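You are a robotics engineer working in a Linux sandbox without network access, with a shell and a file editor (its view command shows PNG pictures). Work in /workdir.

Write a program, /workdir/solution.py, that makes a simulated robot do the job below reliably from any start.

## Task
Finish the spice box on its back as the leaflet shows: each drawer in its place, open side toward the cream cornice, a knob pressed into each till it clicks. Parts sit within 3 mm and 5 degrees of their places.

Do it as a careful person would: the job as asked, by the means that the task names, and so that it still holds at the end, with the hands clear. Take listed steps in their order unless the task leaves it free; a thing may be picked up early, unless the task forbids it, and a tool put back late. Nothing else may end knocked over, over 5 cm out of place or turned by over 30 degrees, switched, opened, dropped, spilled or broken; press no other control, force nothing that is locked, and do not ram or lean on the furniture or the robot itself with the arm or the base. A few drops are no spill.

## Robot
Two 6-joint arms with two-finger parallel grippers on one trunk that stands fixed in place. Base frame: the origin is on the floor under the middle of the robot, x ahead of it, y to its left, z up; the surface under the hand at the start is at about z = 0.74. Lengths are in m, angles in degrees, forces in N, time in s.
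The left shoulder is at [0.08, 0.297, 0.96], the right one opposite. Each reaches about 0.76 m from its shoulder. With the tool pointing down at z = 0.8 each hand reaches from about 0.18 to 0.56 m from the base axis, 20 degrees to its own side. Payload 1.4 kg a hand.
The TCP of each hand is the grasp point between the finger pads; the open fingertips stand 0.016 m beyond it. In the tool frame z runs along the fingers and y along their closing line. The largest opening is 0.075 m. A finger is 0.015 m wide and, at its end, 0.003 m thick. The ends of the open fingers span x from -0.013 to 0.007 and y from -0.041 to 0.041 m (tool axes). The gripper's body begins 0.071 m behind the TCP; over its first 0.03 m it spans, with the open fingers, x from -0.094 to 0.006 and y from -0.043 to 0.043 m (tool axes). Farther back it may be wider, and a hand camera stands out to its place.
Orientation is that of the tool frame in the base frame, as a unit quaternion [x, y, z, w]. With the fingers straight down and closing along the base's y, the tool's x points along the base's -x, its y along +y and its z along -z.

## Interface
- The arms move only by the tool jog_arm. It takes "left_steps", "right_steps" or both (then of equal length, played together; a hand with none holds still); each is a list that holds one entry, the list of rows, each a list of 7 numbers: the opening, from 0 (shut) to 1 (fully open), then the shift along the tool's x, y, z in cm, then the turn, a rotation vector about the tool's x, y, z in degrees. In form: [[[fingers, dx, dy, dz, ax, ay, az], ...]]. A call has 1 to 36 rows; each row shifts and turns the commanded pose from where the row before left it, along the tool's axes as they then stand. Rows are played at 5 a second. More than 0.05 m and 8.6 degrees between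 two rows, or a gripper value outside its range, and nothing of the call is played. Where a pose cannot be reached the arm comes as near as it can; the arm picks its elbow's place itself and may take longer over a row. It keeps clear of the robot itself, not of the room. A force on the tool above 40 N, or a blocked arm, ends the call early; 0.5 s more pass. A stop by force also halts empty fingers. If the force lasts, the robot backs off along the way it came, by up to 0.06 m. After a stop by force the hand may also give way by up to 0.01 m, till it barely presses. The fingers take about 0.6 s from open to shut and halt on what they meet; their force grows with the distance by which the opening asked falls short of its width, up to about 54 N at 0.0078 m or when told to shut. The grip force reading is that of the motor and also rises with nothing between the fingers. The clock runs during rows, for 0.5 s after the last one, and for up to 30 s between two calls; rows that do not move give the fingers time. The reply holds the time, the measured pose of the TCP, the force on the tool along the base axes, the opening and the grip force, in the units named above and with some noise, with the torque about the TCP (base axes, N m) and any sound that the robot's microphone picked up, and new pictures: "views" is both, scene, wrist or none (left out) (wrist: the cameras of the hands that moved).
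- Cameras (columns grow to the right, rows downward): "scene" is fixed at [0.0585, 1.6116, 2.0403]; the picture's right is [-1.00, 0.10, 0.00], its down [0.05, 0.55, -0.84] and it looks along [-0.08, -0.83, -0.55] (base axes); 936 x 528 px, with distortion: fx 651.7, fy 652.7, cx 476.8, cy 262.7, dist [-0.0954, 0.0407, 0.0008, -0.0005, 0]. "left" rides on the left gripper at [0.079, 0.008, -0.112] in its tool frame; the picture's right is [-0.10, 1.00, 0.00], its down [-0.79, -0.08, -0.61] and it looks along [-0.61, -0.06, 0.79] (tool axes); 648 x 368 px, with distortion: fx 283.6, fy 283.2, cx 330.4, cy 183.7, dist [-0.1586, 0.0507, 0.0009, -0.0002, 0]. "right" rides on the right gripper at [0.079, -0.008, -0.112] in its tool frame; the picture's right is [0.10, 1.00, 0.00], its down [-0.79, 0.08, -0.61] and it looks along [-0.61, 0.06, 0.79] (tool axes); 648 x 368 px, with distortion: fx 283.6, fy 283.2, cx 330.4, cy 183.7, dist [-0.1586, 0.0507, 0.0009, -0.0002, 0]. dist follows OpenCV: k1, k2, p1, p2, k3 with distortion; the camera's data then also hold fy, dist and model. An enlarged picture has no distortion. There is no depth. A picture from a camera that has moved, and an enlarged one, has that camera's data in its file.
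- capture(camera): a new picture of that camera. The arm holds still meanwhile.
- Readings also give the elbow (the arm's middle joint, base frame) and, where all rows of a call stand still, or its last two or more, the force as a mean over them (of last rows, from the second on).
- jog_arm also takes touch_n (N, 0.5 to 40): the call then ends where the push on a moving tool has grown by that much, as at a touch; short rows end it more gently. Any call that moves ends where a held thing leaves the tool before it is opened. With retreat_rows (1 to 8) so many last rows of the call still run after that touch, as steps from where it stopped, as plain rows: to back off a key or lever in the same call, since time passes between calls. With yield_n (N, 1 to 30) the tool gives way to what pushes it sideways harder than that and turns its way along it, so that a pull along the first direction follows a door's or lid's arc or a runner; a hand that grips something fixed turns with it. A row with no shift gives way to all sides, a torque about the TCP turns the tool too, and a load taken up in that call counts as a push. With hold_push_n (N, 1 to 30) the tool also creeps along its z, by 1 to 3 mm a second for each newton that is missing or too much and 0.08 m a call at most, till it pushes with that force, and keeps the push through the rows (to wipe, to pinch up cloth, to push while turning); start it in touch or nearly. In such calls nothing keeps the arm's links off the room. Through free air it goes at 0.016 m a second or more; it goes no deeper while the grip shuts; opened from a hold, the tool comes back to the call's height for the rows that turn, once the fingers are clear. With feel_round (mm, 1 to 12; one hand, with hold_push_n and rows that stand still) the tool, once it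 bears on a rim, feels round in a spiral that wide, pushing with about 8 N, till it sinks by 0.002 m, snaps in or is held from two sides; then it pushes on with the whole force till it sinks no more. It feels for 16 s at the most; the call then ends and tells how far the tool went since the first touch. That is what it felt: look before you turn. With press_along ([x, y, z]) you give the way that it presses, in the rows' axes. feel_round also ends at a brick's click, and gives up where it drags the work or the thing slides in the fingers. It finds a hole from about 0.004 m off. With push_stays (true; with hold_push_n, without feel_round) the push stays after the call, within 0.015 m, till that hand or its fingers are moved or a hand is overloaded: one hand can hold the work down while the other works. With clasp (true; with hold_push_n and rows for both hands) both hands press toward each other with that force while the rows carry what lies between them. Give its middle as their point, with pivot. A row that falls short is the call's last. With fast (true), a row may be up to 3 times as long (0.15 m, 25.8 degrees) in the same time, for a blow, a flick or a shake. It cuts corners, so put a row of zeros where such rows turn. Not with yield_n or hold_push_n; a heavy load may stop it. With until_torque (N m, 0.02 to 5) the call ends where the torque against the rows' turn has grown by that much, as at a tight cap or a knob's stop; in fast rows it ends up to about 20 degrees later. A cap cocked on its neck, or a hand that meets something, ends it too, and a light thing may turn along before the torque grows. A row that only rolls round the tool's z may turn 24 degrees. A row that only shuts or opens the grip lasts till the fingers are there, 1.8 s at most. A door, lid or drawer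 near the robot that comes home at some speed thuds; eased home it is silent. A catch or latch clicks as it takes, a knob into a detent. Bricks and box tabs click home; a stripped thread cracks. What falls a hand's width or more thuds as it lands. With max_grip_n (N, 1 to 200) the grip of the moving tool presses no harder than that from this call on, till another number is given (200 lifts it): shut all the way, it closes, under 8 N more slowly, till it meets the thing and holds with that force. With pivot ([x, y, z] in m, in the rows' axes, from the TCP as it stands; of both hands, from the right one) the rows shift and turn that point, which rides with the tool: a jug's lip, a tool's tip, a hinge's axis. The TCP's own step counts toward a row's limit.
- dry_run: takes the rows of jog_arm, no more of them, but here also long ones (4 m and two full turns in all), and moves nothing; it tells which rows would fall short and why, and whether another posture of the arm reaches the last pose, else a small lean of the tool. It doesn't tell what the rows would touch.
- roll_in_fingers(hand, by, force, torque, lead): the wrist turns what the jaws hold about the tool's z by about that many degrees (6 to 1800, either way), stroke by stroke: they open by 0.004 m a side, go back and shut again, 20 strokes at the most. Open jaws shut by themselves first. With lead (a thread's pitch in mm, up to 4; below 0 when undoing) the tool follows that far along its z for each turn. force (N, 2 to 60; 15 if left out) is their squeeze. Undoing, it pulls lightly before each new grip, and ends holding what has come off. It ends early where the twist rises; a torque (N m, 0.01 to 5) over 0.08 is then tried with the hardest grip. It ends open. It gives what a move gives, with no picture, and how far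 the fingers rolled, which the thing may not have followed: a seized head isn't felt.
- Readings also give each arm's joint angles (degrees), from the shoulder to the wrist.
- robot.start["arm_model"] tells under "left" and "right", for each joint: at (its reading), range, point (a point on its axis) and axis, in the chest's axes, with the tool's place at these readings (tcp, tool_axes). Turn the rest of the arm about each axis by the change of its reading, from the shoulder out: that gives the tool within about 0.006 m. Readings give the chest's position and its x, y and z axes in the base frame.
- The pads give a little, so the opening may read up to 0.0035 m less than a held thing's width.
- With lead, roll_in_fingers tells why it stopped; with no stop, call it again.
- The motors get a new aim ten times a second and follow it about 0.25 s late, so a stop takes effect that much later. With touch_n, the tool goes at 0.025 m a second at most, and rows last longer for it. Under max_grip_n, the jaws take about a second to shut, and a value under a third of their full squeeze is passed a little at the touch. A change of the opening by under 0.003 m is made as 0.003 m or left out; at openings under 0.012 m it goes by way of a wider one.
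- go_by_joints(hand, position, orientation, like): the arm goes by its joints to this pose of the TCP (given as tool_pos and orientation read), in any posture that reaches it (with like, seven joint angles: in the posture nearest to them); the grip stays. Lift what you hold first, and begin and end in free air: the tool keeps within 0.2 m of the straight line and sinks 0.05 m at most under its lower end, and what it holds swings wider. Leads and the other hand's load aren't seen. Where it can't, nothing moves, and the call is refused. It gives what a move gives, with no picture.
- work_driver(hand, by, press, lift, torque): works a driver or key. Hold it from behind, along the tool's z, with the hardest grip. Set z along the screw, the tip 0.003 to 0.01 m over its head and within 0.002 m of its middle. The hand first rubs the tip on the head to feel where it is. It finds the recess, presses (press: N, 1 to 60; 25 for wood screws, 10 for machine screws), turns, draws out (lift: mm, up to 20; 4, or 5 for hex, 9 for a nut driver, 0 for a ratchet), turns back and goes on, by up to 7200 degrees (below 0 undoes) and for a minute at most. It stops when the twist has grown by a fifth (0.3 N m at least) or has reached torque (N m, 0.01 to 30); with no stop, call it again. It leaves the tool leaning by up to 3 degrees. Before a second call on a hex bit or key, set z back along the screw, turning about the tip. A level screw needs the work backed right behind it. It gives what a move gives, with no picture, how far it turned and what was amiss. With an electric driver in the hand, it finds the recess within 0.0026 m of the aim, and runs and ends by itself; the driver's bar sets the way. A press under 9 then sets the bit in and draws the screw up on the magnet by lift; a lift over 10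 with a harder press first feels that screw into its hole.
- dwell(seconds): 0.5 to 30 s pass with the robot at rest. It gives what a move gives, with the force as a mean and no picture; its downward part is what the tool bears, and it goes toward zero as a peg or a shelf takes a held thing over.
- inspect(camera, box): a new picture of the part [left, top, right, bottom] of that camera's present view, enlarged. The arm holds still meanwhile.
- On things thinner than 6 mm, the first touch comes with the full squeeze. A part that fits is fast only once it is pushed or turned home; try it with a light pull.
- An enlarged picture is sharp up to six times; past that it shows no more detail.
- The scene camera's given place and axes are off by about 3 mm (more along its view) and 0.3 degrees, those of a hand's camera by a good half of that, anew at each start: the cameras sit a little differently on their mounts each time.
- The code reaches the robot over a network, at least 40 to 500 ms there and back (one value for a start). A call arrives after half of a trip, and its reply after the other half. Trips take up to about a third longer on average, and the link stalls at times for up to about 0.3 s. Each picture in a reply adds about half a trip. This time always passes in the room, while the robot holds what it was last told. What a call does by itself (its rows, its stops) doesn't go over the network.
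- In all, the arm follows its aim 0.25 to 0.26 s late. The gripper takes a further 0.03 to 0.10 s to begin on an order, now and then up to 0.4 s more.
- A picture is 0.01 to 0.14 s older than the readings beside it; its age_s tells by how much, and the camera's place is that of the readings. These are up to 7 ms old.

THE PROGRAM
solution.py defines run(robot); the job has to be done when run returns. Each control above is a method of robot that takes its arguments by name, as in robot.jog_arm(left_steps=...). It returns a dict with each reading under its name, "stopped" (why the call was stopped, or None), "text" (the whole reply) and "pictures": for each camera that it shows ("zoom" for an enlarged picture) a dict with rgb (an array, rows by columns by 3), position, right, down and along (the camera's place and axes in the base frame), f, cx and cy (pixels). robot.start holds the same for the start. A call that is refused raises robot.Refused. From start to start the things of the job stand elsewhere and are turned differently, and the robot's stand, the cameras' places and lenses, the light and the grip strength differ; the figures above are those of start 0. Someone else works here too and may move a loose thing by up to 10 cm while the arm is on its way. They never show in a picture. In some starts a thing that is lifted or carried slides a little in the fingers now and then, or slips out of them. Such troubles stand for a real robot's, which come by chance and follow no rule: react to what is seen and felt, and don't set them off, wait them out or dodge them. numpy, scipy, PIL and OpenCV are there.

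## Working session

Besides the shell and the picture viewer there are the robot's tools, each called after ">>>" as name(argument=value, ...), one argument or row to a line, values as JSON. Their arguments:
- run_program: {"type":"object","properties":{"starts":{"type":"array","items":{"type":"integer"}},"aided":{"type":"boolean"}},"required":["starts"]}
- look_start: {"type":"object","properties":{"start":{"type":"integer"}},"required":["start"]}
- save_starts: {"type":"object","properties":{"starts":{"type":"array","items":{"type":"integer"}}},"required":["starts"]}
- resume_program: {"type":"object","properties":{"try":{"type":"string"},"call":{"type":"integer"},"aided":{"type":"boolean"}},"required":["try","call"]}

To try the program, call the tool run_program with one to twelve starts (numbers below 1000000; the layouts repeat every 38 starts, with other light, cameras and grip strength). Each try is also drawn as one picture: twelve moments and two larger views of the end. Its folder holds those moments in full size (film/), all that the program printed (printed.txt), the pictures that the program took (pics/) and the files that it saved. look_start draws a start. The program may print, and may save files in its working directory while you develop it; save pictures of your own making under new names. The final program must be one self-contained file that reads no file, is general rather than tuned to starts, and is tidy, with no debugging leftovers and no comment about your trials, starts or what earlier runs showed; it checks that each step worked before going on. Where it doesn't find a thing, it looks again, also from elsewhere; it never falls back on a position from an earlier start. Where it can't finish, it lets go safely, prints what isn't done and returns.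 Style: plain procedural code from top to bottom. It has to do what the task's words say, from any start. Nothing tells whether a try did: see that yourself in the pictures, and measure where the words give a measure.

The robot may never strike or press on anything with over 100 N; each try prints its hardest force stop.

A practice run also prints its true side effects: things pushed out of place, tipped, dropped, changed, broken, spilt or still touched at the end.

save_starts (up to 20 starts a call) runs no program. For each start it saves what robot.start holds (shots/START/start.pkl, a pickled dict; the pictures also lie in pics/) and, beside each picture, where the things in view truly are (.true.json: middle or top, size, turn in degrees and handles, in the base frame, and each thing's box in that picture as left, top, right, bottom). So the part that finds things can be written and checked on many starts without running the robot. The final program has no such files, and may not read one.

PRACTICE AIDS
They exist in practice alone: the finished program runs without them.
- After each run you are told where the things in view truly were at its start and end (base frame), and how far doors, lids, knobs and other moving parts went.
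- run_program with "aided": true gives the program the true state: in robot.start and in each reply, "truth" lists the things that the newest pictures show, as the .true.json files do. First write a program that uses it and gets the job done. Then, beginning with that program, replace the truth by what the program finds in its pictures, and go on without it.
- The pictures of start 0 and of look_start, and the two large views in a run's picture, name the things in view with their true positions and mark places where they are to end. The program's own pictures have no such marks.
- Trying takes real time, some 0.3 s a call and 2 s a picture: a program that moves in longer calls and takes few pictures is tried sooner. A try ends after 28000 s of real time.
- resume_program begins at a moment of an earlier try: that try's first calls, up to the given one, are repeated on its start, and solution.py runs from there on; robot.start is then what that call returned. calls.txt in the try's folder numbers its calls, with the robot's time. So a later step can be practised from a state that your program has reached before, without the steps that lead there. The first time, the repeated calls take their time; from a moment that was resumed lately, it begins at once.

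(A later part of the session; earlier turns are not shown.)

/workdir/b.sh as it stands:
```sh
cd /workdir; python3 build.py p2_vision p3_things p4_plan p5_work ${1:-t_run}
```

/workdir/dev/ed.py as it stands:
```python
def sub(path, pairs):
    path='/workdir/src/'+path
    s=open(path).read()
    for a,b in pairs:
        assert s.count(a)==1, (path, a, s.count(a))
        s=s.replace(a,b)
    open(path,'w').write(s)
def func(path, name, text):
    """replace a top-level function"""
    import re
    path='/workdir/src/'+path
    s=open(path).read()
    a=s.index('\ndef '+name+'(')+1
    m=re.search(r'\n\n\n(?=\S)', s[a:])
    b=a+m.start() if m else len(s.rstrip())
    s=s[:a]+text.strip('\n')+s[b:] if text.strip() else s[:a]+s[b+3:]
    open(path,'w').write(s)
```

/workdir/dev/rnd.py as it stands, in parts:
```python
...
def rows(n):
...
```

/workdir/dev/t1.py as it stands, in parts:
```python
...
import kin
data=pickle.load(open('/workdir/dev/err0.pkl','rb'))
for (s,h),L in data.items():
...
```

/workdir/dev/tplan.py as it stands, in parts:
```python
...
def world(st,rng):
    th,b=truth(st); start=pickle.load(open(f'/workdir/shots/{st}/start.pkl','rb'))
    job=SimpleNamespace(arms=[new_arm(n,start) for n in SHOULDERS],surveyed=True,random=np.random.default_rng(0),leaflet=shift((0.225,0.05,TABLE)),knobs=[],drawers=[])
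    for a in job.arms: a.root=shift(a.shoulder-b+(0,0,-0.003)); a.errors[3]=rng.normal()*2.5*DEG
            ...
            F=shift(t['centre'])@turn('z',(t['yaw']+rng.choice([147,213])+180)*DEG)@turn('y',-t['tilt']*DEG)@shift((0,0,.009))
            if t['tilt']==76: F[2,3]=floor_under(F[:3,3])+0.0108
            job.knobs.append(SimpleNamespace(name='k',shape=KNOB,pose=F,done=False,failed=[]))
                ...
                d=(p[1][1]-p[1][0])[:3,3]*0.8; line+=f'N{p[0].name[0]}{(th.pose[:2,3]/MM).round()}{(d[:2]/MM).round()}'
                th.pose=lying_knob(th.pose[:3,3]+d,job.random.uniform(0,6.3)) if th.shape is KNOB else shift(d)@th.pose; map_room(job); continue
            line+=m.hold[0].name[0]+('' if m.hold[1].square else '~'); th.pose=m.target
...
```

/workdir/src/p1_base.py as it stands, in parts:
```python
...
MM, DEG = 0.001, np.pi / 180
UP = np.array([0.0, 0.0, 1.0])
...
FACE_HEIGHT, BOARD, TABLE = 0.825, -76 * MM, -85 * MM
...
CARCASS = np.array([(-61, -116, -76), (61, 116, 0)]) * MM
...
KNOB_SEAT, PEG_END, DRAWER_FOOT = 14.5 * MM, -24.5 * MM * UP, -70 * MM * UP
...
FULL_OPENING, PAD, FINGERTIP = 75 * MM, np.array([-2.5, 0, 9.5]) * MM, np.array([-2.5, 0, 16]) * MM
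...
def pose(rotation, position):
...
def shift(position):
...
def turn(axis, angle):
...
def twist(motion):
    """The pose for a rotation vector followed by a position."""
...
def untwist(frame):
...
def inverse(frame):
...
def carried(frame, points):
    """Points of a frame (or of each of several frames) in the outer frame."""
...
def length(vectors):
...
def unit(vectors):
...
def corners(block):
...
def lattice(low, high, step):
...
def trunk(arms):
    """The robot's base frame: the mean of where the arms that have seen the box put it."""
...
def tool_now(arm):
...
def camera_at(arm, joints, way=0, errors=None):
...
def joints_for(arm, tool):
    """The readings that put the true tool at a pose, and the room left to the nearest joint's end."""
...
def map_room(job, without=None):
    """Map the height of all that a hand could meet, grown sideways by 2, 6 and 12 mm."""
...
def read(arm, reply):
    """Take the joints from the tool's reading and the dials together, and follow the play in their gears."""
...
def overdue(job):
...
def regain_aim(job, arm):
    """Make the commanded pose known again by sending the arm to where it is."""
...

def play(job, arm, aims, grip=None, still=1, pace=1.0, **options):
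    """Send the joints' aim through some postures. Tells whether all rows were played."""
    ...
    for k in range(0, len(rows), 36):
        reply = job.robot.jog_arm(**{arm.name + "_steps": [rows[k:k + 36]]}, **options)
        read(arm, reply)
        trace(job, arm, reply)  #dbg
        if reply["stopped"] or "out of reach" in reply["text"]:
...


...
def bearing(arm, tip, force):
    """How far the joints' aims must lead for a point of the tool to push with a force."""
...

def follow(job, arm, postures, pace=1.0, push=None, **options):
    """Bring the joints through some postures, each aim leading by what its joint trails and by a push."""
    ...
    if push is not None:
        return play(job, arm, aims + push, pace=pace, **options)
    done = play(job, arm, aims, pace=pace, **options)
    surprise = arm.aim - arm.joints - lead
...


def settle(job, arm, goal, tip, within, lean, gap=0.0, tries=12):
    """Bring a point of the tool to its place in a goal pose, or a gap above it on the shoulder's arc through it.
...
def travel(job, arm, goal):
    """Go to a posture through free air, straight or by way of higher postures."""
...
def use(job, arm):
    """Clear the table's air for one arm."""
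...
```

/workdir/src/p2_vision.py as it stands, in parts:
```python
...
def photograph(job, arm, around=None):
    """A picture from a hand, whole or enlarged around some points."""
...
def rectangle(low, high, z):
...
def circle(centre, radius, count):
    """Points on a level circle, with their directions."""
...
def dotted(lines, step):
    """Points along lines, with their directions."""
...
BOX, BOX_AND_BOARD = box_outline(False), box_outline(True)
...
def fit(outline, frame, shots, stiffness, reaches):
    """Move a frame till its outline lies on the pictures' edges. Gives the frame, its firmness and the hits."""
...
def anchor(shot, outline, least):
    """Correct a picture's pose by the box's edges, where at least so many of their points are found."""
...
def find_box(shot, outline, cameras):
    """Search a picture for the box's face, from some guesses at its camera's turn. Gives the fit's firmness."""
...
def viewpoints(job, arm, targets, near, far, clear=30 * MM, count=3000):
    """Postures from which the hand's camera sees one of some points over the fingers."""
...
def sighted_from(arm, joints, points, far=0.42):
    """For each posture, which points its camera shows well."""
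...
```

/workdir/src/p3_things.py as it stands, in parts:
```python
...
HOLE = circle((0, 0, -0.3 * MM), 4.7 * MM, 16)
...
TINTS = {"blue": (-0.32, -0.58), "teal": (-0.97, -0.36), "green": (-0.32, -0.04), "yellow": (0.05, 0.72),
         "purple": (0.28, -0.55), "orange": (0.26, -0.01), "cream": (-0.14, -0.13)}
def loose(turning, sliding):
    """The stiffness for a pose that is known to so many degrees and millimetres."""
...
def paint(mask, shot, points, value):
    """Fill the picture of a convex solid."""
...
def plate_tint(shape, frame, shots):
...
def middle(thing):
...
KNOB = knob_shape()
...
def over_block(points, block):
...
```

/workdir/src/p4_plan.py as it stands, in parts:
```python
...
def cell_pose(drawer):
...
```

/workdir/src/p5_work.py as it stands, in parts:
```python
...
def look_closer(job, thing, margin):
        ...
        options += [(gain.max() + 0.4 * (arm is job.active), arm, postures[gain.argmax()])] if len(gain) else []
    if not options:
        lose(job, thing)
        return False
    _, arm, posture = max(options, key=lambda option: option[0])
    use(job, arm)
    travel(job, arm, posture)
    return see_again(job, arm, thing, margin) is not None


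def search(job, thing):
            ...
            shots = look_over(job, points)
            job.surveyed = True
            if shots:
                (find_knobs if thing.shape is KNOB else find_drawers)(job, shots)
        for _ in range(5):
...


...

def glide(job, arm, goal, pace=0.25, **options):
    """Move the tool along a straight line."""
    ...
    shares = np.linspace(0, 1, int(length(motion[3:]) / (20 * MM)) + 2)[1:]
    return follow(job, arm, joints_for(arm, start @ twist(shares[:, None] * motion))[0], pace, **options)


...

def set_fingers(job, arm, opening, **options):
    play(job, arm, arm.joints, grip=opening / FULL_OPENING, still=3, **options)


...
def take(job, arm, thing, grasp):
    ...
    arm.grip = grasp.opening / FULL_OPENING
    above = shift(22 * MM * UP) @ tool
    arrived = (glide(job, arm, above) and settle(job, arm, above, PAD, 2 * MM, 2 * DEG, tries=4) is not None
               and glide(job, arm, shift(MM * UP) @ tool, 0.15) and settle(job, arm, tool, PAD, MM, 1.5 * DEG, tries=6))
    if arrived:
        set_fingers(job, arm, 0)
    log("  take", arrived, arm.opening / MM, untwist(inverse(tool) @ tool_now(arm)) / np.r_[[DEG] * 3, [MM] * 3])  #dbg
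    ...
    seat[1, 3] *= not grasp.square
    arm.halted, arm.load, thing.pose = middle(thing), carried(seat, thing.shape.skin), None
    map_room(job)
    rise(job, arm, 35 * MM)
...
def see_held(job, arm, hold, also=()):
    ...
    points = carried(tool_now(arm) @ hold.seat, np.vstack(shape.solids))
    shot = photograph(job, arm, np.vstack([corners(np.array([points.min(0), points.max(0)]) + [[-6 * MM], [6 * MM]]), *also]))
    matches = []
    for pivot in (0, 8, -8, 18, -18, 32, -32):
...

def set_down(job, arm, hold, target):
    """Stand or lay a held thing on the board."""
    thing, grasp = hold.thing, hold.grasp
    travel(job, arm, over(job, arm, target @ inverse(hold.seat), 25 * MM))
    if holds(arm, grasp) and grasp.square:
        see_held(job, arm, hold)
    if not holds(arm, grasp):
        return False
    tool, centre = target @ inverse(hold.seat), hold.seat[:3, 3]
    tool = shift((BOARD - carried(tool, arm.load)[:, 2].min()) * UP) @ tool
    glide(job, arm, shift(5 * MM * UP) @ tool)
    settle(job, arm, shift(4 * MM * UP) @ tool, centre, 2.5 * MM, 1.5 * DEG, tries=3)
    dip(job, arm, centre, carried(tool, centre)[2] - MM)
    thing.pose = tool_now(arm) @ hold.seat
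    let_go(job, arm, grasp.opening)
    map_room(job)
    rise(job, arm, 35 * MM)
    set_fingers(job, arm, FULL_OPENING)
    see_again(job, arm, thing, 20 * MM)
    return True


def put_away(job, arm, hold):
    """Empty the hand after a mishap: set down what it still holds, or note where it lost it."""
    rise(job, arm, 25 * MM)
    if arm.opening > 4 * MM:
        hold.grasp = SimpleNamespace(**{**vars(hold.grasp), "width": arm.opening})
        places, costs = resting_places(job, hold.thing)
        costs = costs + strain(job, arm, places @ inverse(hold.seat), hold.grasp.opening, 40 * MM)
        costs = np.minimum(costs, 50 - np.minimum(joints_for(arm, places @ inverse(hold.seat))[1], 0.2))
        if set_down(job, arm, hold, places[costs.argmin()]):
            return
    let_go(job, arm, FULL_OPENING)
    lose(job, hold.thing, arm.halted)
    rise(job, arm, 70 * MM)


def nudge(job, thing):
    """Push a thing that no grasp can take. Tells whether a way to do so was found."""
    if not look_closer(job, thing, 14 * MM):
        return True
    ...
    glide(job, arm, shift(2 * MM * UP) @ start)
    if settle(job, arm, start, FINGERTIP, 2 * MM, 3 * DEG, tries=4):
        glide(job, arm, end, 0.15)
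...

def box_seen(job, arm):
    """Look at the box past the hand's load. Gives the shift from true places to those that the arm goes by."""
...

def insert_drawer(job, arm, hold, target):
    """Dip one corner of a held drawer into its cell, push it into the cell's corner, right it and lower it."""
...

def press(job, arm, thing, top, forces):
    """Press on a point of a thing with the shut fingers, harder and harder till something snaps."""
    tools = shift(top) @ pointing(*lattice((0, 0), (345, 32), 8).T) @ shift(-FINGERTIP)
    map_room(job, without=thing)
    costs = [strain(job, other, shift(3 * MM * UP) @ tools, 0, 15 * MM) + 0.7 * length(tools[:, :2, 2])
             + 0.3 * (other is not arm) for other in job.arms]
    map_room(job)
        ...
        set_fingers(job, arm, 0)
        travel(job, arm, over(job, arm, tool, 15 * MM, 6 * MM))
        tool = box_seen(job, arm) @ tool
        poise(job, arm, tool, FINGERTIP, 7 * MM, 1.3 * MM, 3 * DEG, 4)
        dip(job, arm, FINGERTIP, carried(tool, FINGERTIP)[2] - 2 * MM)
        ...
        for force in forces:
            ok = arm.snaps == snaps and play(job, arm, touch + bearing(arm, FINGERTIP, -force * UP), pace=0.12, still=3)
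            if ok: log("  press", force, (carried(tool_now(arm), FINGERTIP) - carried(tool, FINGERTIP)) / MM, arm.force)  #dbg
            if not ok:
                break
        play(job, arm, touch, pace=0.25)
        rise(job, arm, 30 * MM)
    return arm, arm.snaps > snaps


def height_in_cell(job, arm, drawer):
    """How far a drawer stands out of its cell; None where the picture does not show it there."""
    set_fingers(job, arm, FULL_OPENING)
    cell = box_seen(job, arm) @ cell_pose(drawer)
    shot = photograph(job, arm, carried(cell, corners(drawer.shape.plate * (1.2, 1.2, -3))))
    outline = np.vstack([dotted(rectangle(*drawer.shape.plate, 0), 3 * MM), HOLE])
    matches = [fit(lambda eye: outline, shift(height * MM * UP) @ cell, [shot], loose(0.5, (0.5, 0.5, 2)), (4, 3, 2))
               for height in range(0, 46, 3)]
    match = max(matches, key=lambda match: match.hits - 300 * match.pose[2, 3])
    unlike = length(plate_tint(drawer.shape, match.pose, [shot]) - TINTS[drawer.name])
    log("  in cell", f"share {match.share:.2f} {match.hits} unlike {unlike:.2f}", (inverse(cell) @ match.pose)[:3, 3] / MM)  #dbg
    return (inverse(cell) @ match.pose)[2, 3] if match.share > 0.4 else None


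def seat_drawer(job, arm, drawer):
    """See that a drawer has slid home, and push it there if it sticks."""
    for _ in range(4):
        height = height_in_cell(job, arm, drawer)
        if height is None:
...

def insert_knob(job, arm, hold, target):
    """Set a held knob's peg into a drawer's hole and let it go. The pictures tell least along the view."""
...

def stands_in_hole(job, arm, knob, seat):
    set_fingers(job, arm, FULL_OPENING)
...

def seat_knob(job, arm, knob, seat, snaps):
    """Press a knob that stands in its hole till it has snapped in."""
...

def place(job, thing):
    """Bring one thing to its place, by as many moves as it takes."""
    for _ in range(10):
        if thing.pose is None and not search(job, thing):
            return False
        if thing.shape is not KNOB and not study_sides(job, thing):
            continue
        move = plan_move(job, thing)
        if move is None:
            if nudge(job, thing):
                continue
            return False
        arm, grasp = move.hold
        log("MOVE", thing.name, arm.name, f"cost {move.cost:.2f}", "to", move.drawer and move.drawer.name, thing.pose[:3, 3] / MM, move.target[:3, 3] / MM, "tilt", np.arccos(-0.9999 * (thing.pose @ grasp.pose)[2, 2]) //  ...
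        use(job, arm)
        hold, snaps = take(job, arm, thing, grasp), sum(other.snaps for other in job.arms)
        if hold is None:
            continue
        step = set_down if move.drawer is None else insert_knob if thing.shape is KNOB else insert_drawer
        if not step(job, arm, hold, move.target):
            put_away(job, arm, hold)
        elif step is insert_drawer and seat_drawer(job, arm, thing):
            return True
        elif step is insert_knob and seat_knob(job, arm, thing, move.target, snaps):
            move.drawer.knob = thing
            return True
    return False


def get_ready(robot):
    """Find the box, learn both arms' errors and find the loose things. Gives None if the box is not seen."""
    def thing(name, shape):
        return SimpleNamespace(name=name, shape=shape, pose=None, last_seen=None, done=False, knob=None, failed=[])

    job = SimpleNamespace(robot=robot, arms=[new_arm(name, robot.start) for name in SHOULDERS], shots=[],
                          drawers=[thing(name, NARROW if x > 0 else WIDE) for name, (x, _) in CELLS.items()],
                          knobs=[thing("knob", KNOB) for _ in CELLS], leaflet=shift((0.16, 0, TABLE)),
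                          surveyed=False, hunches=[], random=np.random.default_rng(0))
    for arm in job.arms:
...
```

```bash
cd /workdir; cat > /tmp/e4.py <<'EOF'
import sys; sys.path.insert(0,'/workdir/dev')
from ed import *
func('p3_things.py','is_new','''
def is_new(job, frame, but=None):
    place = carried(frame, KNOB.middle)
    return all(knob is but or knob.pose is None or length(middle(knob) - place) > 15 * MM for knob in job.knobs)
''')
P='p5_work.py'
func(P,'search','''
def follow_hunches(job, knob):
    """Look closer at the places where a lost knob may lie, till one of them shows it."""
    for _ in range(5):
        if knob.pose is not None or not job.hunches or overdue(job):
            break
        knob.pose = job.hunches.pop(0)
        map_room(job)
        if not (is_new(job, knob.pose, knob) and look_closer(job, knob, 14 * MM) and is_new(job, knob.pose, knob)):
            knob.pose = None


def search(job, thing):
    """Look for a lost thing around where it was, then all over the table. Tells whether it is found."""
    near = np.zeros((0, 3)) if thing.last_seen is None else table_points(thing.last_seen, 0.15)
    job.knobs.sort(key=lambda knob: knob is not thing)
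    for points in (near, table_points()):
        if len(points) and thing.pose is None and not overdue(job):
            job.surveyed = False
            map_room(job)
            shots = look_over(job, points)
            job.surveyed = True
            if shots:
                (find_knobs if thing.shape is KNOB else find_drawers)(job, shots)
        if thing.shape is KNOB:
            follow_hunches(job, thing)
    thing.last_seen = None
    map_room(job)
    return thing.pose is not None
''')
sub(P,[
('''    above = shift(22 * MM * UP) @ tool
    arrived = (glide(job, arm, above) and settle(job, arm, above, PAD, 2 * MM, 2 * DEG, tries=4) is not None
               and glide(job, arm, shift(MM * UP) @ tool, 0.15) and settle(job, arm, tool, PAD, MM, 1.5 * DEG, tries=6))
''','''    above = shift(22 * MM * UP) @ tool
    arrived = (glide(job, arm, above) and settle(job, arm, above, PAD, 2 * MM, 2 * DEG, tries=4) < 4
               and glide(job, arm, shift(MM * UP) @ tool, 0.15)
               and settle(job, arm, tool, PAD, MM, 1.5 * DEG, tries=6) < 3)
'''),
('''    arm.halted, arm.load, thing.pose = middle(thing), carried(seat, thing.shape.skin), None
''','''    arm.halted, arm.load, thing.pose = middle(thing), carried(seat, thing.shape.skin), None
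'''),
('''    shot = photograph(job, arm, np.vstack([corners(np.array([points.min(0), points.max(0)]) + [[-6 * MM], [6 * MM]]), *also]))
''','''    shot = photograph(job, arm, np.vstack([bounds(points, 6 * MM), *also]))
'''),
('if settle(job, arm, start, FINGERTIP, 2 * MM, 3 * DEG, tries=4):','if settle(job, arm, start, FINGERTIP, 2 * MM, 3 * DEG, tries=4) < 2:'),
])
func(P,'set_down','''
def set_down(job, arm, hold, target):
    """Stand or lay a held thing on the board. Where it meets something on the way, that spot is shunned."""
    thing, grasp = hold.thing, hold.grasp
    travel(job, arm, over(job, arm, target @ inverse(hold.seat), 25 * MM))
    if holds(arm, grasp) and (grasp.square or thing.shape is not KNOB):
        see_held(job, arm, hold)
    if not holds(arm, grasp):
        return False
    tool, centre = target @ inverse(hold.seat), hold.seat[:3, 3]
    tool = shift((BOARD - carried(tool, arm.load)[:, 2].min()) * UP) @ tool
    glide(job, arm, shift(5 * MM * UP) @ tool)
    for tries in (0, 3):
        settle(job, arm, shift(4 * MM * UP) @ tool, centre, 2.5 * MM, 1.5 * DEG, tries=tries)
        if carried(tool_now(arm), centre)[2] - carried(tool, centre)[2] > (13 - tries) * MM:
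            job.hunches.insert(0, lying_knob(job, carried(target, thing.shape.middle), 0))
            return False
    dip(job, arm, centre, carried(tool, centre)[2] - MM)
    if not holds(arm, grasp):
        return False
    place = carried(tool_now(arm) @ hold.seat, thing.shape.middle) - carried(target, thing.shape.middle)
    thing.pose = shift(place * (1, 1, 0)) @ target
    let_go(job, arm, grasp.opening)
    map_room(job)
    rise(job, arm, 35 * MM)
    set_fingers(job, arm, FULL_OPENING)
    see_again(job, arm, thing, 20 * MM)
    return True
''')
func(P,'put_away','''
def put_away(job, arm, hold):
    """Empty the hand after a mishap: set down what it still holds, or note where it lost it."""
    for _ in range(3):
        rise(job, arm, 25 * MM)
        if arm.opening < 4 * MM:
            break
        hold.grasp = SimpleNamespace(**{**vars(hold.grasp), "width": arm.opening})
        places, costs = resting_places(job, hold.thing.shape, tool_now(arm) @ hold.seat)
        tools = places @ inverse(hold.seat)
        costs += np.minimum(strain(job, arm, tools, hold.grasp.opening, 40 * MM),
                            10 - 10 * np.minimum(joints_for(arm, tools)[1], 0.1))
        if set_down(job, arm, hold, places[costs.argmin()]):
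            return
    let_go(job, arm, FULL_OPENING)
    hold.thing.last_seen = arm.halted
    rise(job, arm, 70 * MM)
''')
func(P,'box_seen','''
def hide_load(shot):
    for offset in np.eye(3)[:len(shot.arm.load)] * 2 * MM:
        paint(shot.free, shot, carried(shot.tool, np.vstack([shot.arm.load + offset, shot.arm.load - offset])), 0)
    return shot


def box_seen(job, arm):
    """Look at the box past the hand's load. Gives the shift from true places to those that the arm goes by, or None."""
    shot = hide_load(photograph(job, arm))
    return camera_at(arm, shot.joints, shot.way) @ shot.seat @ inverse(shot.pose) if anchor(shot, BOX, 70) else None


def follow_box(job, arm):
    """Look at the whole box. If it has been moved, count all other places from where it lies now."""
    marks = np.c_[lattice((-0.14, -0.2), (0.14, 0.2), 0.04), np.zeros(88)]
    postures = viewpoints(job, arm, np.zeros(3), 0.27, 0.38)
    if len(postures) == 0:
        return
    merit = sighted_from(arm, postures, marks, 0.5).mean(1) - 0.1 * abs(postures - arm.joints).max(1)
    travel(job, arm, postures[merit.argmax()])
    shot = hide_load(photograph(job, arm))
    believed = shot.pose
    if find_box(shot, BOX, turn("z", np.arange(-30, 31, 6) * DEG) @ believed) is None:
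        return
    change = twist(untwist(shot.pose @ inverse(believed)) * (0, 0, 1, 1, 1, 0))
    log("  BOX", untwist(change) / np.r_[[DEG] * 3, [MM] * 3])  #dbg
    if length(carried(change, marks) - marks).max() < 6 * MM:
        return
    job.board, job.leaflet = change @ job.board, change @ job.leaflet
    job.hunches = [change @ hunch for hunch in job.hunches]
    for thing in job.drawers + job.knobs:
        if thing.pose is not None and not thing.done:
            thing.pose = change @ thing.pose
    for other in job.arms:
        other.root = change @ other.root
        other.sights = [(joints, way, change @ seen, weight) for joints, way, seen, weight in other.sights]
    map_room(job)


def hover(job, arm, tool, least):
    """Go above a pose at the box and look at it. Gives the shift from true places to those that the arm goes by."""
    for again in (False, True):
        if again:
            follow_box(job, arm)
        travel(job, arm, over(job, arm, tool, least, 6 * MM))
        drift = box_seen(job, arm)
        if drift is not None:
            return drift
    return np.eye(4)
''')
func(P,'insert_drawer','''
def lower_drawer(job, arm, hold, cell, toe, way, end):
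    """Push a dipped corner into the cell's, right the drawer and lower it while it follows. Gives its depth."""
    tip = carried(hold.seat, toe)
    push = bearing(arm, tip, 1.7 * way - UP)
    if carried(tool_now(arm), tip)[2] < cell[2, 3] - 2.5 * MM and play(job, arm, arm.aim + push, pace=0.1, still=2):
        for height in (-8, -18, -34, end):
            goal = cell @ leaning(toe, way, 0, height, 0)
            glide(job, arm, goal @ inverse(hold.seat), 0.12, push=push * (height > -20))
            miss = inverse(goal) @ tool_now(arm) @ hold.seat
            log("  lowered", way, height, untwist(miss)[:3] / DEG, (carried(miss, toe) - toe) / MM, arm.force)  #dbg
            if (length(carried(miss, toe) - toe) > 11 * MM or length(untwist(miss)[:3]) > 6 * DEG
                    or not holds(arm, hold.grasp)):
                break
    feet = np.c_[corners(hold.thing.shape.block[:, :2]), np.full(4, DRAWER_FOOT[2])]
    return -carried(inverse(cell) @ tool_now(arm) @ hold.seat, feet)[:, 2].max()


def insert_drawer(job, arm, hold, target):
    """Dip one corner of a held drawer into its cell, lower the drawer and let it go."""
    drawer, grasp, tried = hold.thing, hold.grasp, np.zeros(4)
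    ways = np.array([(1, 1, 0), (1, -1, 0), (-1, 1, 0), (-1, -1, 0)])
    toes = drawer.shape.block[1] * ways + DRAWER_FOOT
    for _ in range(4):
        drift = hover(job, arm, shift(-DRAWER_FOOT) @ cell_pose(drawer) @ inverse(hold.seat), 14 * MM)
        if not holds(arm, grasp):
            return False
        see_held(job, arm, hold)
        cell, hand = drift @ cell_pose(drawer), inverse(hold.seat)
        entries = cell @ np.array([leaning(toe, way, -3, 0, 6) for toe, way in zip(toes, ways)]) @ hand
        costs = strain(job, arm, entries, grasp.opening, 8 * MM) + tried + job.random.uniform(0, 0.1, 4)
        if np.isinf(costs.min()) or not -22 * MM < carried(hand, PAD)[2] < 2 * MM:
            log("  no entry", costs, carried(hand, PAD) / MM)  #dbg
            return False
        best = costs.argmin()
        tip = carried(hold.seat, toes[best])
        tried[best] += 0.5
        glide(job, arm, shift(10 * MM * UP) @ entries[best])
        poise(job, arm, entries[best], tip, 6 * MM, 1.6 * MM, 1.2 * DEG, 4)
        if not holds(arm, grasp):
            return False
        dip(job, arm, tip, cell[2, 3] - 7 * MM)
        log("  dipped", (carried(tool_now(arm), tip) - cell[:3, 3] - toes[best] * (1, 1, 0)) / MM)  #dbg
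        end = max(target[2, 3], 3 * MM - carried(hand, FINGERTIP)[2]) + DRAWER_FOOT[2]
        depth = lower_drawer(job, arm, hold, cell, toes[best], ways[best], end / MM)
        if not holds(arm, grasp):
            return False
        if depth > 9 * MM:
            let_go(job, arm, min(grasp.width + 8 * MM, FULL_OPENING))
            drawer.pose = cell_pose(drawer)
            map_room(job)
            rise(job, arm, 35 * MM)
            return True
        play(job, arm, arm.joints)
        glide(job, arm, shift(86 * MM * UP) @ cell @ hand)
    return False
''')
sub(P,[
('''        travel(job, arm, over(job, arm, tool, 15 * MM, 6 * MM))
        tool = box_seen(job, arm) @ tool
''','''        tool = hover(job, arm, tool, 15 * MM) @ tool
'''),
('''            ok = arm.snaps == snaps and play(job, arm, touch + bearing(arm, FINGERTIP, -force * UP), pace=0.12, still=3)
            if ok: log("  press", force, (carried(tool_now(arm), FINGERTIP) - carried(tool, FINGERTIP)) / MM, arm.force)  #dbg
            if not ok:
                break
''','''            if arm.snaps > snaps or not play(job, arm, touch + bearing(arm, FINGERTIP, -force * UP), pace=0.12, still=3):
                break
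            log("  press", force, (carried(tool_now(arm), FINGERTIP) - carried(tool, FINGERTIP)) / MM, arm.force)  #dbg
'''),
('''    return arm, arm.snaps > snaps
''','''    return bool(np.isfinite(np.min(costs)))
'''),
('def press(job, arm, thing, top, forces):\n    """Press on a point of a thing with the shut fingers, harder and harder till something snaps."""',
 'def press(job, thing, top, forces):\n    """Press on a point of a thing with shut fingers, harder and harder till it snaps. Tells whether a hand can."""'),
('+ 0.3 * (other is not arm) for other in job.arms]','+ 0.3 * (arm is not job.active) for arm in job.arms]'),
('costs = [strain(job, other, shift(3','costs = [strain(job, arm, shift(3'),
])
func(P,'height_in_cell','''
def height_in_cell(job, arm, drawer):
    """How far a drawer stands out of its cell; None where the picture does not show it there."""
    set_fingers(job, arm, FULL_OPENING)
    drift = box_seen(job, arm)
    if drift is None:
        return None
    cell = drift @ cell_pose(drawer)
    shot = photograph(job, arm, carried(cell, corners(drawer.shape.plate * (1.2, 1.2, -3))))
    outline = np.vstack([dotted(rectangle(*drawer.shape.plate, 0), 3 * MM), HOLE])
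    matches = [fit(lambda eye: outline, shift(height * MM * UP) @ cell, [shot], loose(0.5, (0.5, 0.5, 2)), (4, 3, 2))
               for height in range(0, 61, 3)]
    match = max(matches, key=lambda match: match.hits - 300 * match.pose[2, 3])
    hole = fit(lambda eye: HOLE, match.pose, [shot], loose(0.1, 1), (4, 3, 2))
    unlike = length(plate_tint(drawer.shape, match.pose, [shot]) - TINTS[drawer.name])
    log("  in cell", f"share {match.share:.2f} {match.hits} hole {hole.share:.2f} unlike {unlike:.2f}", (inverse(cell) @ match.pose)[:3, 3] / MM)  #dbg
    return (inverse(cell) @ match.pose)[2, 3] if match.share > 0.5 and unlike < 0.33 else None
''')
func(P,'seat_drawer','''
def seat_drawer(job, drawer):
    """See that a drawer has slid home, and push it there if it sticks."""
    for presses in range(4):
        height = height_in_cell(job, job.active, drawer)
        if height is None:
            follow_box(job, job.active)
            height = height_in_cell(job, job.active, drawer)
        if height is None:
            break
        drawer.pose = cell_pose(drawer)
        if height < (4.5 if presses else 2) * MM:
            map_room(job)
            return True
        drawer.pose = shift(height * UP) @ drawer.pose
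        press(job, drawer, drawer.pose[:3, 3] - (12 * MM, 0, 0), (5, 9))
    lose(job, drawer)
    return False
''')
func(P,'insert_knob','''
def see_hole(shot, hole):
    """A drawer's hole where a picture shows it beside the held knob; else where it was thought to be."""
    rim = circle(-0.4 * MM * UP, 4.2 * MM, 24)
    match = fit(lambda eye: rim, hole, [hide_load(shot)], loose(0.1, (1.5, 1.5, 0.2)), (7, 4, 2, 2))
    log("  hole", f"{match.share:.2f} {match.hits}", (match.pose - hole)[:3, 3] / MM)  #dbg
    plain = shot.pose[2, 3] > 25 * MM and match.hits > 13 and length((match.pose - hole)[:3, 3]) < 3.5 * MM
    return shift(match.pose[:3, 3] * (1, 1, 0) + hole[2, 3] * UP) if plain else hole


def insert_knob(job, arm, hold, target):
    """Set a held knob's peg into a drawer's hole and let it go. The pictures tell least along the view."""
    grasp, mouth = hold.grasp, shift(-PEG_END - KNOB_SEAT * UP - target[:3, 3] * (1, 1, 0)) @ target
    hole = centre = shift(target[:3, 3] * (1, 1, 0))
    low = 48 * MM - (mouth @ inverse(hold.seat) @ arm.mount)[2, 3]
    for along, across in ((0, 0), (1.8, 0), (-1.8, 0), (0, 0), (3.4, 0.8), (-3.4, -0.8), (0, 1.6), (0, -1.6)):
        if across == 0 == along:
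            hole = hover(job, arm, centre @ mouth @ inverse(hold.seat), max(low, 10 * MM)) @ centre
        for _ in range(2):
            if not holds(arm, grasp):
                return False
            shot = see_held(job, arm, hold, [carried(hole, HOLE[:, :3] * 2)])
            hole = hole if shot is None else see_hole(shot, hole)
            sideways = unit(tool_now(arm)[:3, 1] * (1, 1, 0))
            aim = hole[:3, 3] + (along * np.cross(UP, sideways) + across * sideways) * MM
            entry, tip = shift(aim) @ mouth @ inverse(hold.seat), carried(hold.seat, PEG_END)
            if np.isinf(strain(job, arm, entry[None], 27 * MM, 6 * MM)[0]):
                log("  no entry")  #dbg
                return False
            poise(job, arm, entry, tip, 4 * MM, 0.7 * MM, 2 * DEG, 4)
        dip(job, arm, tip, hole[2, 3] - 9 * MM)
        play(job, arm, arm.aim + bearing(arm, tip, -2.5 * UP), pace=0.15, still=2)
        depth = hole[2, 3] - carried(tool_now(arm), tip)[2]
        log("  peg", (along, across), (carried(tool_now(arm), tip) - hole[:3, 3]) / MM, arm.force)  #dbg
        play(job, arm, arm.joints, pace=0.25)
        if depth > 5.5 * MM and holds(arm, grasp):
            let_go(job, arm, min(grasp.opening, 31 * MM))
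            hold.thing.pose = target
            map_room(job)
            rise(job, arm, 25 * MM)
            return True
        glide(job, arm, shift(9 * MM * UP) @ entry)
    return False
''')
func(P,'stands_in_hole','''
def drawer_under(job, knob):
    """The drawer in whose hole a knob stands, if any."""
    for drawer in job.drawers:
        if drawer.done and drawer.knob is None and knob.pose[2, 2] > 0.87:
            miss = knob.pose[:3, 3] - drawer.pose[:3, 3]
            if length(miss[:2]) < 10 * MM and miss[2] < KNOB_SEAT + 10 * MM:
                return drawer
    return None
''')
func(P,'seat_knob','''
def seat_knob(job, knob, drawer):
    """Press a knob that stands in its hole till it has snapped in, and see that it stays there."""
    seat, presses = shift(KNOB_SEAT * UP) @ drawer.pose, 0
    for _ in range(4):
        arm, knob.pose = job.active, seat
        set_fingers(job, arm, FULL_OPENING)
        shown = sighted_from(arm, arm.joints[None], seat[None, :3, 3]).all()
        if not shown or see_again(job, arm, knob) is None or drawer_under(job, knob) is not drawer:
            follow_box(job, arm)
            knob.pose = seat
            if not look_closer(job, knob, 10 * MM) or drawer_under(job, knob) is not drawer:
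                break
        knob.pose = seat
        if sum(arm.snaps for arm in job.arms) > knob.snaps or presses == 3:
            drawer.knob = knob
            break
        presses += press(job, knob, seat[:3, 3] + 8 * MM * UP, (16, 22, 28))
    map_room(job)
    return drawer.knob is knob
''')
func(P,'place','''
def place(job, thing):
    """Bring one thing to its place, by as many moves as it takes."""
    is_knob = thing.shape is KNOB
    for _ in range(8):
        if overdue(job) or thing.pose is None and not search(job, thing):
            break
        thing.snaps = sum(arm.snaps for arm in job.arms)
        if is_knob and drawer_under(job, thing) is not None:
            if seat_knob(job, thing, drawer_under(job, thing)):
                return True
            continue
        if not is_knob and not study_sides(job, thing):
            continue
        move = plan_move(job, thing)
        if move is None:
            if nudge(job, thing):
                continue
            break
        arm, grasp = move.hold
        log("MOVE", thing.name, arm.name, f"cost {move.cost:.2f}", "to", move.drawer and move.drawer.name, thing.pose[:3, 3] / MM, move.target[:3, 3] / MM, "tilt", np.arccos(-0.9999 * (thing.pose @ grasp.pose)[2, 2]) // DEG, np.arccos(-0.9999 * (move.target @ grasp.pose)[2, 2]) // DEG, grasp.square, DBG.t)  #dbg
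        use(job, arm)
        hold = take(job, arm, thing, grasp)
        if hold is None:
            continue
        step = set_down if move.drawer is None else insert_knob if is_knob else insert_drawer
        if not step(job, arm, hold, move.target):
            put_away(job, arm, hold)
        elif step is insert_knob and seat_knob(job, thing, move.drawer):
            return True
        if step is insert_drawer and (thing.pose is None or over_block(middle(thing), CARCASS)):
            if seat_drawer(job, thing):
                return True
    return False
''')
sub(P,[
('surveyed=False, hunches=[], random','board=np.eye(4), surveyed=False, ready=False, hunches=[], random'),
('''    job.surveyed = True
    map_room(job)
    return job''','''    job.surveyed = job.ready = True
    map_room(job)
    return job'''),
])
EOF
python3 /tmp/e4.py; bash b.sh p6_run
```

```text
2146 lines
```

```bash
cd /workdir; cat > /tmp/e5.py <<'EOF'
import sys; sys.path.insert(0,'/workdir/dev')
from ed import *
P='p5_work.py'
func(P,'seat_knob','''
def stands_in(job, knob, drawer):
    """Whether a knob is seen in a drawer's hole: from here, from a better place, or once the box is found anew."""
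    arm, seat = job.active, shift(KNOB_SEAT * UP) @ drawer.pose
    set_fingers(job, arm, FULL_OPENING)
    for look in range(0 if sighted_from(arm, arm.joints[None], seat[None, :3, 3]).all() else 1, 3):
        if look == 2:
            follow_box(job, job.active)
        knob.pose = seat
        seen = look_closer(job, knob, 10 * MM) if look else see_again(job, arm, knob) is not None
        if seen and drawer_under(job, knob) is drawer:
            knob.pose = seat
            return True
    return False


def seat_knob(job, knob, drawer):
    """Press a knob that stands in its hole till it has snapped in, and see that it stays there."""
    for presses in range(4):
        if not stands_in(job, knob, drawer):
            break
        if sum(arm.snaps for arm in job.arms) > knob.snaps or presses == 3:
            drawer.knob = knob
        if drawer.knob is knob or not press(job, knob, knob.pose[:3, 3] + 8 * MM * UP, (16, 22, 28)):
            break
    map_room(job)
    return drawer.knob is knob
''')
sub(P,[('match.hits > 13 and length','match.hits > 11 and match.share > 0.65 and length'),
('''    plain = shot.pose[2, 3] > 25 * MM and match.hits > 11 and match.share > 0.65 and length((match.pose - hole)[:3, 3]) < 3.5 * MM
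    return shift(match.pose[:3, 3] * (1, 1, 0) + hole[2, 3] * UP) if plain else hole
''','''    move = (match.pose - hole)[:3, 3] * (1, 1, 0)
    plain = shot.pose[2, 3] > 25 * MM and match.hits > 11 and match.share > 0.65 and length(move) < 3.5 * MM
    return shift(move * plain) @ hole
'''),
('''        _, arm, posture = max(options, key=lambda option: option[0])
        use(job, arm)
        travel(job, arm, posture)
        shot = see_again''','''        if not options:
            break
        _, arm, posture = max(options, key=lambda option: option[0])
        use(job, arm)
        travel(job, arm, posture)
        shot = see_again'''),
])
sub('p1_base.py',[
('''        reply = job.robot.jog_arm(**{arm.name + "_steps": [rows[k:k + 36]]}, **options)
        read(arm, reply)
''','''        try:
            reply = job.robot.jog_arm(**{arm.name + "_steps": [rows[k:k + 36]]})
        except job.robot.Refused:
            log("  REFUSED", rows[k:k + 36])  #dbg
            regain_aim(job, arm)
            return False
        read(arm, reply)
'''),
('def play(job, arm, aims, grip=None, still=1, pace=1.0, **options):','def play(job, arm, aims, grip=None, still=1, pace=1.0):'),
('def follow(job, arm, postures, pace=1.0, push=None, **options):','def follow(job, arm, postures, pace=1.0, push=None, still=1):'),
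('return play(job, arm, aims + push, pace=pace, **options)','return play(job, arm, aims + push, pace=pace, still=still)'),
('done = play(job, arm, aims, pace=pace, **options)','done = play(job, arm, aims, pace=pace, still=still)'),
])
sub(P,[('def glide(job, arm, goal, pace=0.25, **options):','def glide(job, arm, goal, pace=0.25, push=None):'),
('[0], pace, **options)','[0], pace, push)'),
('''def set_fingers(job, arm, opening, **options):
    play(job, arm, arm.joints, grip=opening / FULL_OPENING, still=3, **options)''','''def set_fingers(job, arm, opening):
    play(job, arm, arm.joints, grip=opening / FULL_OPENING, still=3)'''),
])
EOF
python3 /tmp/e5.py; bash b.sh p6_run; grep -n "options" src/p[1-6]*.py | grep -v "options +=\|options,\|options)\|options =\|not options" ; cd dev
sed -i 's/knobs=\[\],drawers=\[\])/knobs=[],drawers=[],board=np.eye(4),hunches=[])/; s/floor_under(F/floor_under(job,F/; s/lying_knob(th.pose/lying_knob(job,th.pose/' tplan.py
cat >> show.py <<'EOF'
def upgrade(job):
    if not hasattr(job,'board'): job.board=np.eye(4); job.ready=True
    for a in job.arms: a.body=trunk(job.arms); a.time=0
    return job
_undump=undump
def undump(p): return upgrade(_undump(p))
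EOF
(timeout 560 python3 tplan.py 0 7 19 1 2 3 4 5 6 8 9 10 11 > /tmp/p1.txt 2>&1 & timeout 560 python3 tplan.py 12 13 14 15 16 17 18 20 21 22 23 24 25 > /tmp/p2.txt 2>&1; wait); cat /tmp/p1.txt /tmp/p2.txt
```

```text
2161 lines
0 0.515 -0.028 bl:rr1.3/48 te:l1.2/36 gr:r1.6/28 ye:l1.5/60 pu:r1.4/36 or:l1.2/36 cr:lr1.3/48 k:NONE[190.   1.] k:r1.1/34 k:l1.1/34 k:r1.1/34 k:r1.6/46 k:r~l1.3/46 k:r2.2/70 12s
7 0.465 -0.178 bl:r1.1/12 te:lr1.1/12 gr:r1.1/12 ye:lr1.1/12 pu:r1.0/0 or:r1.3/24 cr:r1.1/24 k:r1.1/46 k:l1.0/42 k:l~r1.1/46 k:r1.2/52 k:rr1.3/28 k:NONE[-169.   70.] k:NONE[-175.  110.] 17s
19 0.365 -0.028 bl:r1.2/12 te:l1.1/12 gr:r1.4/0 ye:Nl[-162.  357.][  0. -40.]Nr[-162.  317.][15. 37.]lr1.2/36 pu:rr1.1/12 or:l1.1/12 cr:l1.1/12 k:l1.0/28 k:ll1.0/46 k:r1.0/46 k:Nl[-108.   -9.][ 15. -37.]Nr[-93. -46.][ -0. -40.]Nl[-93. -86.][ 0. 40.]Nl[-93. -46.][ -0. -40.]Nr[-93. -86.][ -0. -40.]r~r1.0/46 k:r1.3/46 k:NONE[-175.   -9.] 36s
1 0.415 -0.028 bl:r1.4/24 te:l1.4/24 gr:r1.5/28 ye:lr1.2/36 pu:r1.1/12 or:l1.2/12 cr:l1.1/24 k:l1.3/34 k:r1.1/52 k:r1.0/34 k:l1.1/34 k:r1.3/46 k:Nr[-169.  -34.][ 0. 40.]Nl[-169.    6.][  0. -40.]Nr[-169.  -34.][ 0. 40.]NONE[-169.    6.] k:r2.2/70 19s
2 0.465 -0.028 bl:r1.5/36 te:ll1.1/24 gr:r1.2/24 ye:l1.4/48 pu:rr1.1/24 or:ll1.1/24 cr:ll1.1/36 k:Nl[ 43. 416.][40.  0.]l2.0/52 k:r2.1/64 k:r1.2/52 k:r1.3/58 k:ll1.3/46 k:r1.3/52 k:r~r1.3/46 13s
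3 0.465 -0.078 bl:rr1.2/24 te:l1.6/36 gr:r1.4/14 ye:lr1.2/36 pu:r1.1/24 or:l1.2/36 cr:r1.4/48 k:r2.1/76 k:l1.9/58 k:r1.5/58 k:l1.1/46 k:r2.0/58 k:ll1.0/46 k:l1.0/46 11s
4 0.365 -0.178 bl:r1.1/0 te:r1.3/0 gr:r1.4/0 ye:lr1.1/24 pu:r1.0/0 or:l1.3/36 cr:r1.2/0 k:r1.3/52 k:l1.0/46 k:r~r1.0/28 k:r1.0/46 k:NONE[-168. -124.] k:NONE[-174. -165.] 15s
5 0.415 -0.178 bl:r1.1/12 te:r1.2/36 gr:r1.3/12 ye:lr1.2/36 pu:r1.1/14 or:lr1.1/24 cr:r1.1/12 k:l1.0/46 k:r1.2/52 k:r1.0/34 k:r1.3/58 k:r1.3/46 k:lr1.3/28 k:NONE[-197.   80.] 14s
6 0.365 -0.178 bl:r1.3/0 te:r1.6/0 gr:r1.1/0 ye:r1.1/0 pu:r1.0/0 or:r1.4/48 cr:r1.2/24 k:l1.2/52 k:rr1.0/28 k:r1.6/64 k:Nr[-108.  -68.][ -0. -40.]Nr[-108. -108.][ -0. -40.]r1.6/52 k:rr1.0/46 k:r1.6/46 k:r1.3/46 20s
8 0.415 0.022 bl:r1.2/36 te:ll1.1/12 gr:r1.4/24 ye:l1.2/24 pu:r1.3/24 or:l1.1/12 cr:l1.1/12 k:l1.8/64 k:r1.9/70 k:r1.7/64 k:r1.7/58 k:l1.7/64 k:ll1.0/46 k:r2.3/46 12s
9 0.415 -0.078 bl:r1.1/12 te:r1.4/36 gr:r1.4/0 ye:r2.1/60 pu:r1.1/12 or:lr1.1/24 cr:l1.3/36 k:r~r1.0/28 k:l1.1/40 k:r1.0/46 k:r1.1/34 k:r1.3/34 k:l1.3/46 k:l~l1.3/46 13s
10 0.465 -0.028 bl:rr1.2/36 te:l1.1/24 gr:r1.1/24 ye:l1.3/48 pu:r1.2/24 or:l1.3/24 cr:l1.2/36 k:rl1.0/46 k:r1.1/28 k:r2.2/64 k:r1.0/46 k:l1.4/52 k:l1.3/46 k:l1.6/58 9s
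11 0.415 -0.028 bl:r1.2/24 te:ll1.1/12 gr:r1.4/12 ye:l1.5/36 pu:r1.1/12 or:l1.1/12 cr:l1.3/24 k:ll1.0/46 k:r1.1/34 k:l1.1/40 k:r1.2/58 k:l1.6/46 k:l1.3/34 k:l2.3/64 13s
12 0.515 -0.028 bl:r1.5/48 te:ll1.2/36 gr:r1.2/24 ye:ll1.4/60 pu:r1.2/36 or:lr1.2/36 cr:lr1.2/36 k:l1.1/46 k:r1.3/46 k:rr1.0/46 k:l1.1/46 k:l1.5/34 k:r1.9/52 k:l1.3/46 12s
13 0.465 -0.028 bl:r1.7/36 te:l1.1/24 gr:r1.2/24 ye:lr1.2/36 pu:r1.1/24 or:l1.1/24 cr:lrr1.0/12 k:l1.1/28 k:r1.4/64 k:ll1.0/46 k:r1.6/70 k:l1.9/58 k:r1.9/52 12s
14 0.515 0.022 bl:r1.5/60 te:l1.2/24 gr:r1.7/48 ye:l1.3/48 pu:r1.3/48 or:ll1.1/24 cr:lll1.2/36 k:l1.3/58 k:l1.2/58 k:l~l1.0/46 k:r1.3/28 k:r1.0/46 k:l1.3/52 k:l2.0/52 11s
15 0.465 0.022 bl:r1.6/48 te:l1.1/24 gr:r1.8/28 ye:r1.5/36 pu:rl1.2/36 or:l1.1/12 cr:l1.1/24 k:r1.4/52 k:l1.5/64 k:r1.1/52 k:r~r1.0/46 k:r1.8/58 k:r2.2/58 k:r1.9/58 9s
16 0.465 -0.028 bl:r1.5/36 te:l1.1/24 gr:r1.2/24 ye:l1.7/48 pu:rr1.1/24 or:r1.2/36 cr:l1.2/36 k:l1.4/64 k:r1.1/28 k:l2.0/58 k:l1.0/46 k:l2.3/58 k:l1.0/46 k:rr1.3/46 11s
17 0.465 -0.178 bl:r1.4/0 te:r1.1/12 gr:r1.4/0 ye:r1.2/36 pu:rr1.0/0 or:l1.7/60 cr:r1.4/48 k:rr1.0/46 k:r1.4/58 k:r1.0/34 k:r2.1/58 k:r1.4/58 k:r1.3/46 k:r2.2/70 10s
18 0.415 -0.028 bl:r1.5/24 te:l1.6/12 gr:r1.1/12 ye:l1.7/75 pu:rr1.0/12 or:l1.0/12 cr:l1.3/24 k:r~r1.0/46 k:r1.0/34 k:r2.2/64 k:l1.5/52 k:ll1.0/46 k:r1.8/52 k:NONE[-197. -234.] 17s
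20 0.415 -0.078 bl:r1.1/12 te:r1.2/36 gr:r1.3/0 ye:r1.4/24 pu:r1.0/12 or:lr1.1/24 cr:l1.9/75 k:l1.1/28 k:ll1.0/46 k:r1.0/34 k:r1.2/52 k:r1.5/58 k:r1.7/58 k:r1.3/46 14s
21 0.415 -0.078 bl:r1.2/12 te:l1.2/24 gr:r1.4/0 ye:lrr1.1/0 pu:r1.0/0 or:l1.1/24 cr:l1.5/36 k:l1.1/28 k:r1.4/64 k:r~r1.0/46 k:r1.0/46 k:rr1.3/28 k:r1.7/46 k:ll1.3/46 17s
22 0.415 0.022 bl:l1.3/24 te:l1.1/12 gr:rr1.1/12 ye:l1.2/24 pu:l1.2/36 or:l1.0/12 cr:l1.1/12 k:l1.1/40 k:l1.0/46 k:r1.7/58 k:l1.0/46 k:r1.1/40 k:NONE[-165.  -79.] k:r1.3/46 12s
23 0.515 0.022 bl:rr1.4/60 te:l1.2/24 gr:r1.7/48 ye:ll1.3/48 pu:rl1.2/36 or:l1.2/24 cr:l1.3/36 k:r1.6/58 k:l1.6/64 k:l1.0/46 k:r1.0/46 k:l~l1.3/46 k:r1.3/34 k:r1.3/46 10s
24 0.365 -0.028 bl:l1.2/36 te:l1.4/12 gr:r1.1/0 ye:l1.2/24 pu:r1.1/12 or:l1.0/0 cr:l1.5/28 k:l1.0/46 k:r1.0/28 k:ll1.0/46 k:r1.4/34 k:l1.6/46 k:Nl[-168.    4.][  0. -40.]NONE[-168.  -36.] k:NONE[-179.  -87.] 18s
25 0.515 0.022 bl:r1.7/60 te:l1.9/28 gr:rr1.2/36 ye:lr1.3/48 pu:r1.3/48 or:ll1.1/24 cr:l1.2/36 k:l2.0/40 k:l1.1/46 k:rr1.0/46 k:ll1.0/46 k:r1.3/52 k:r1.3/46 k:l1.7/46 12s
```

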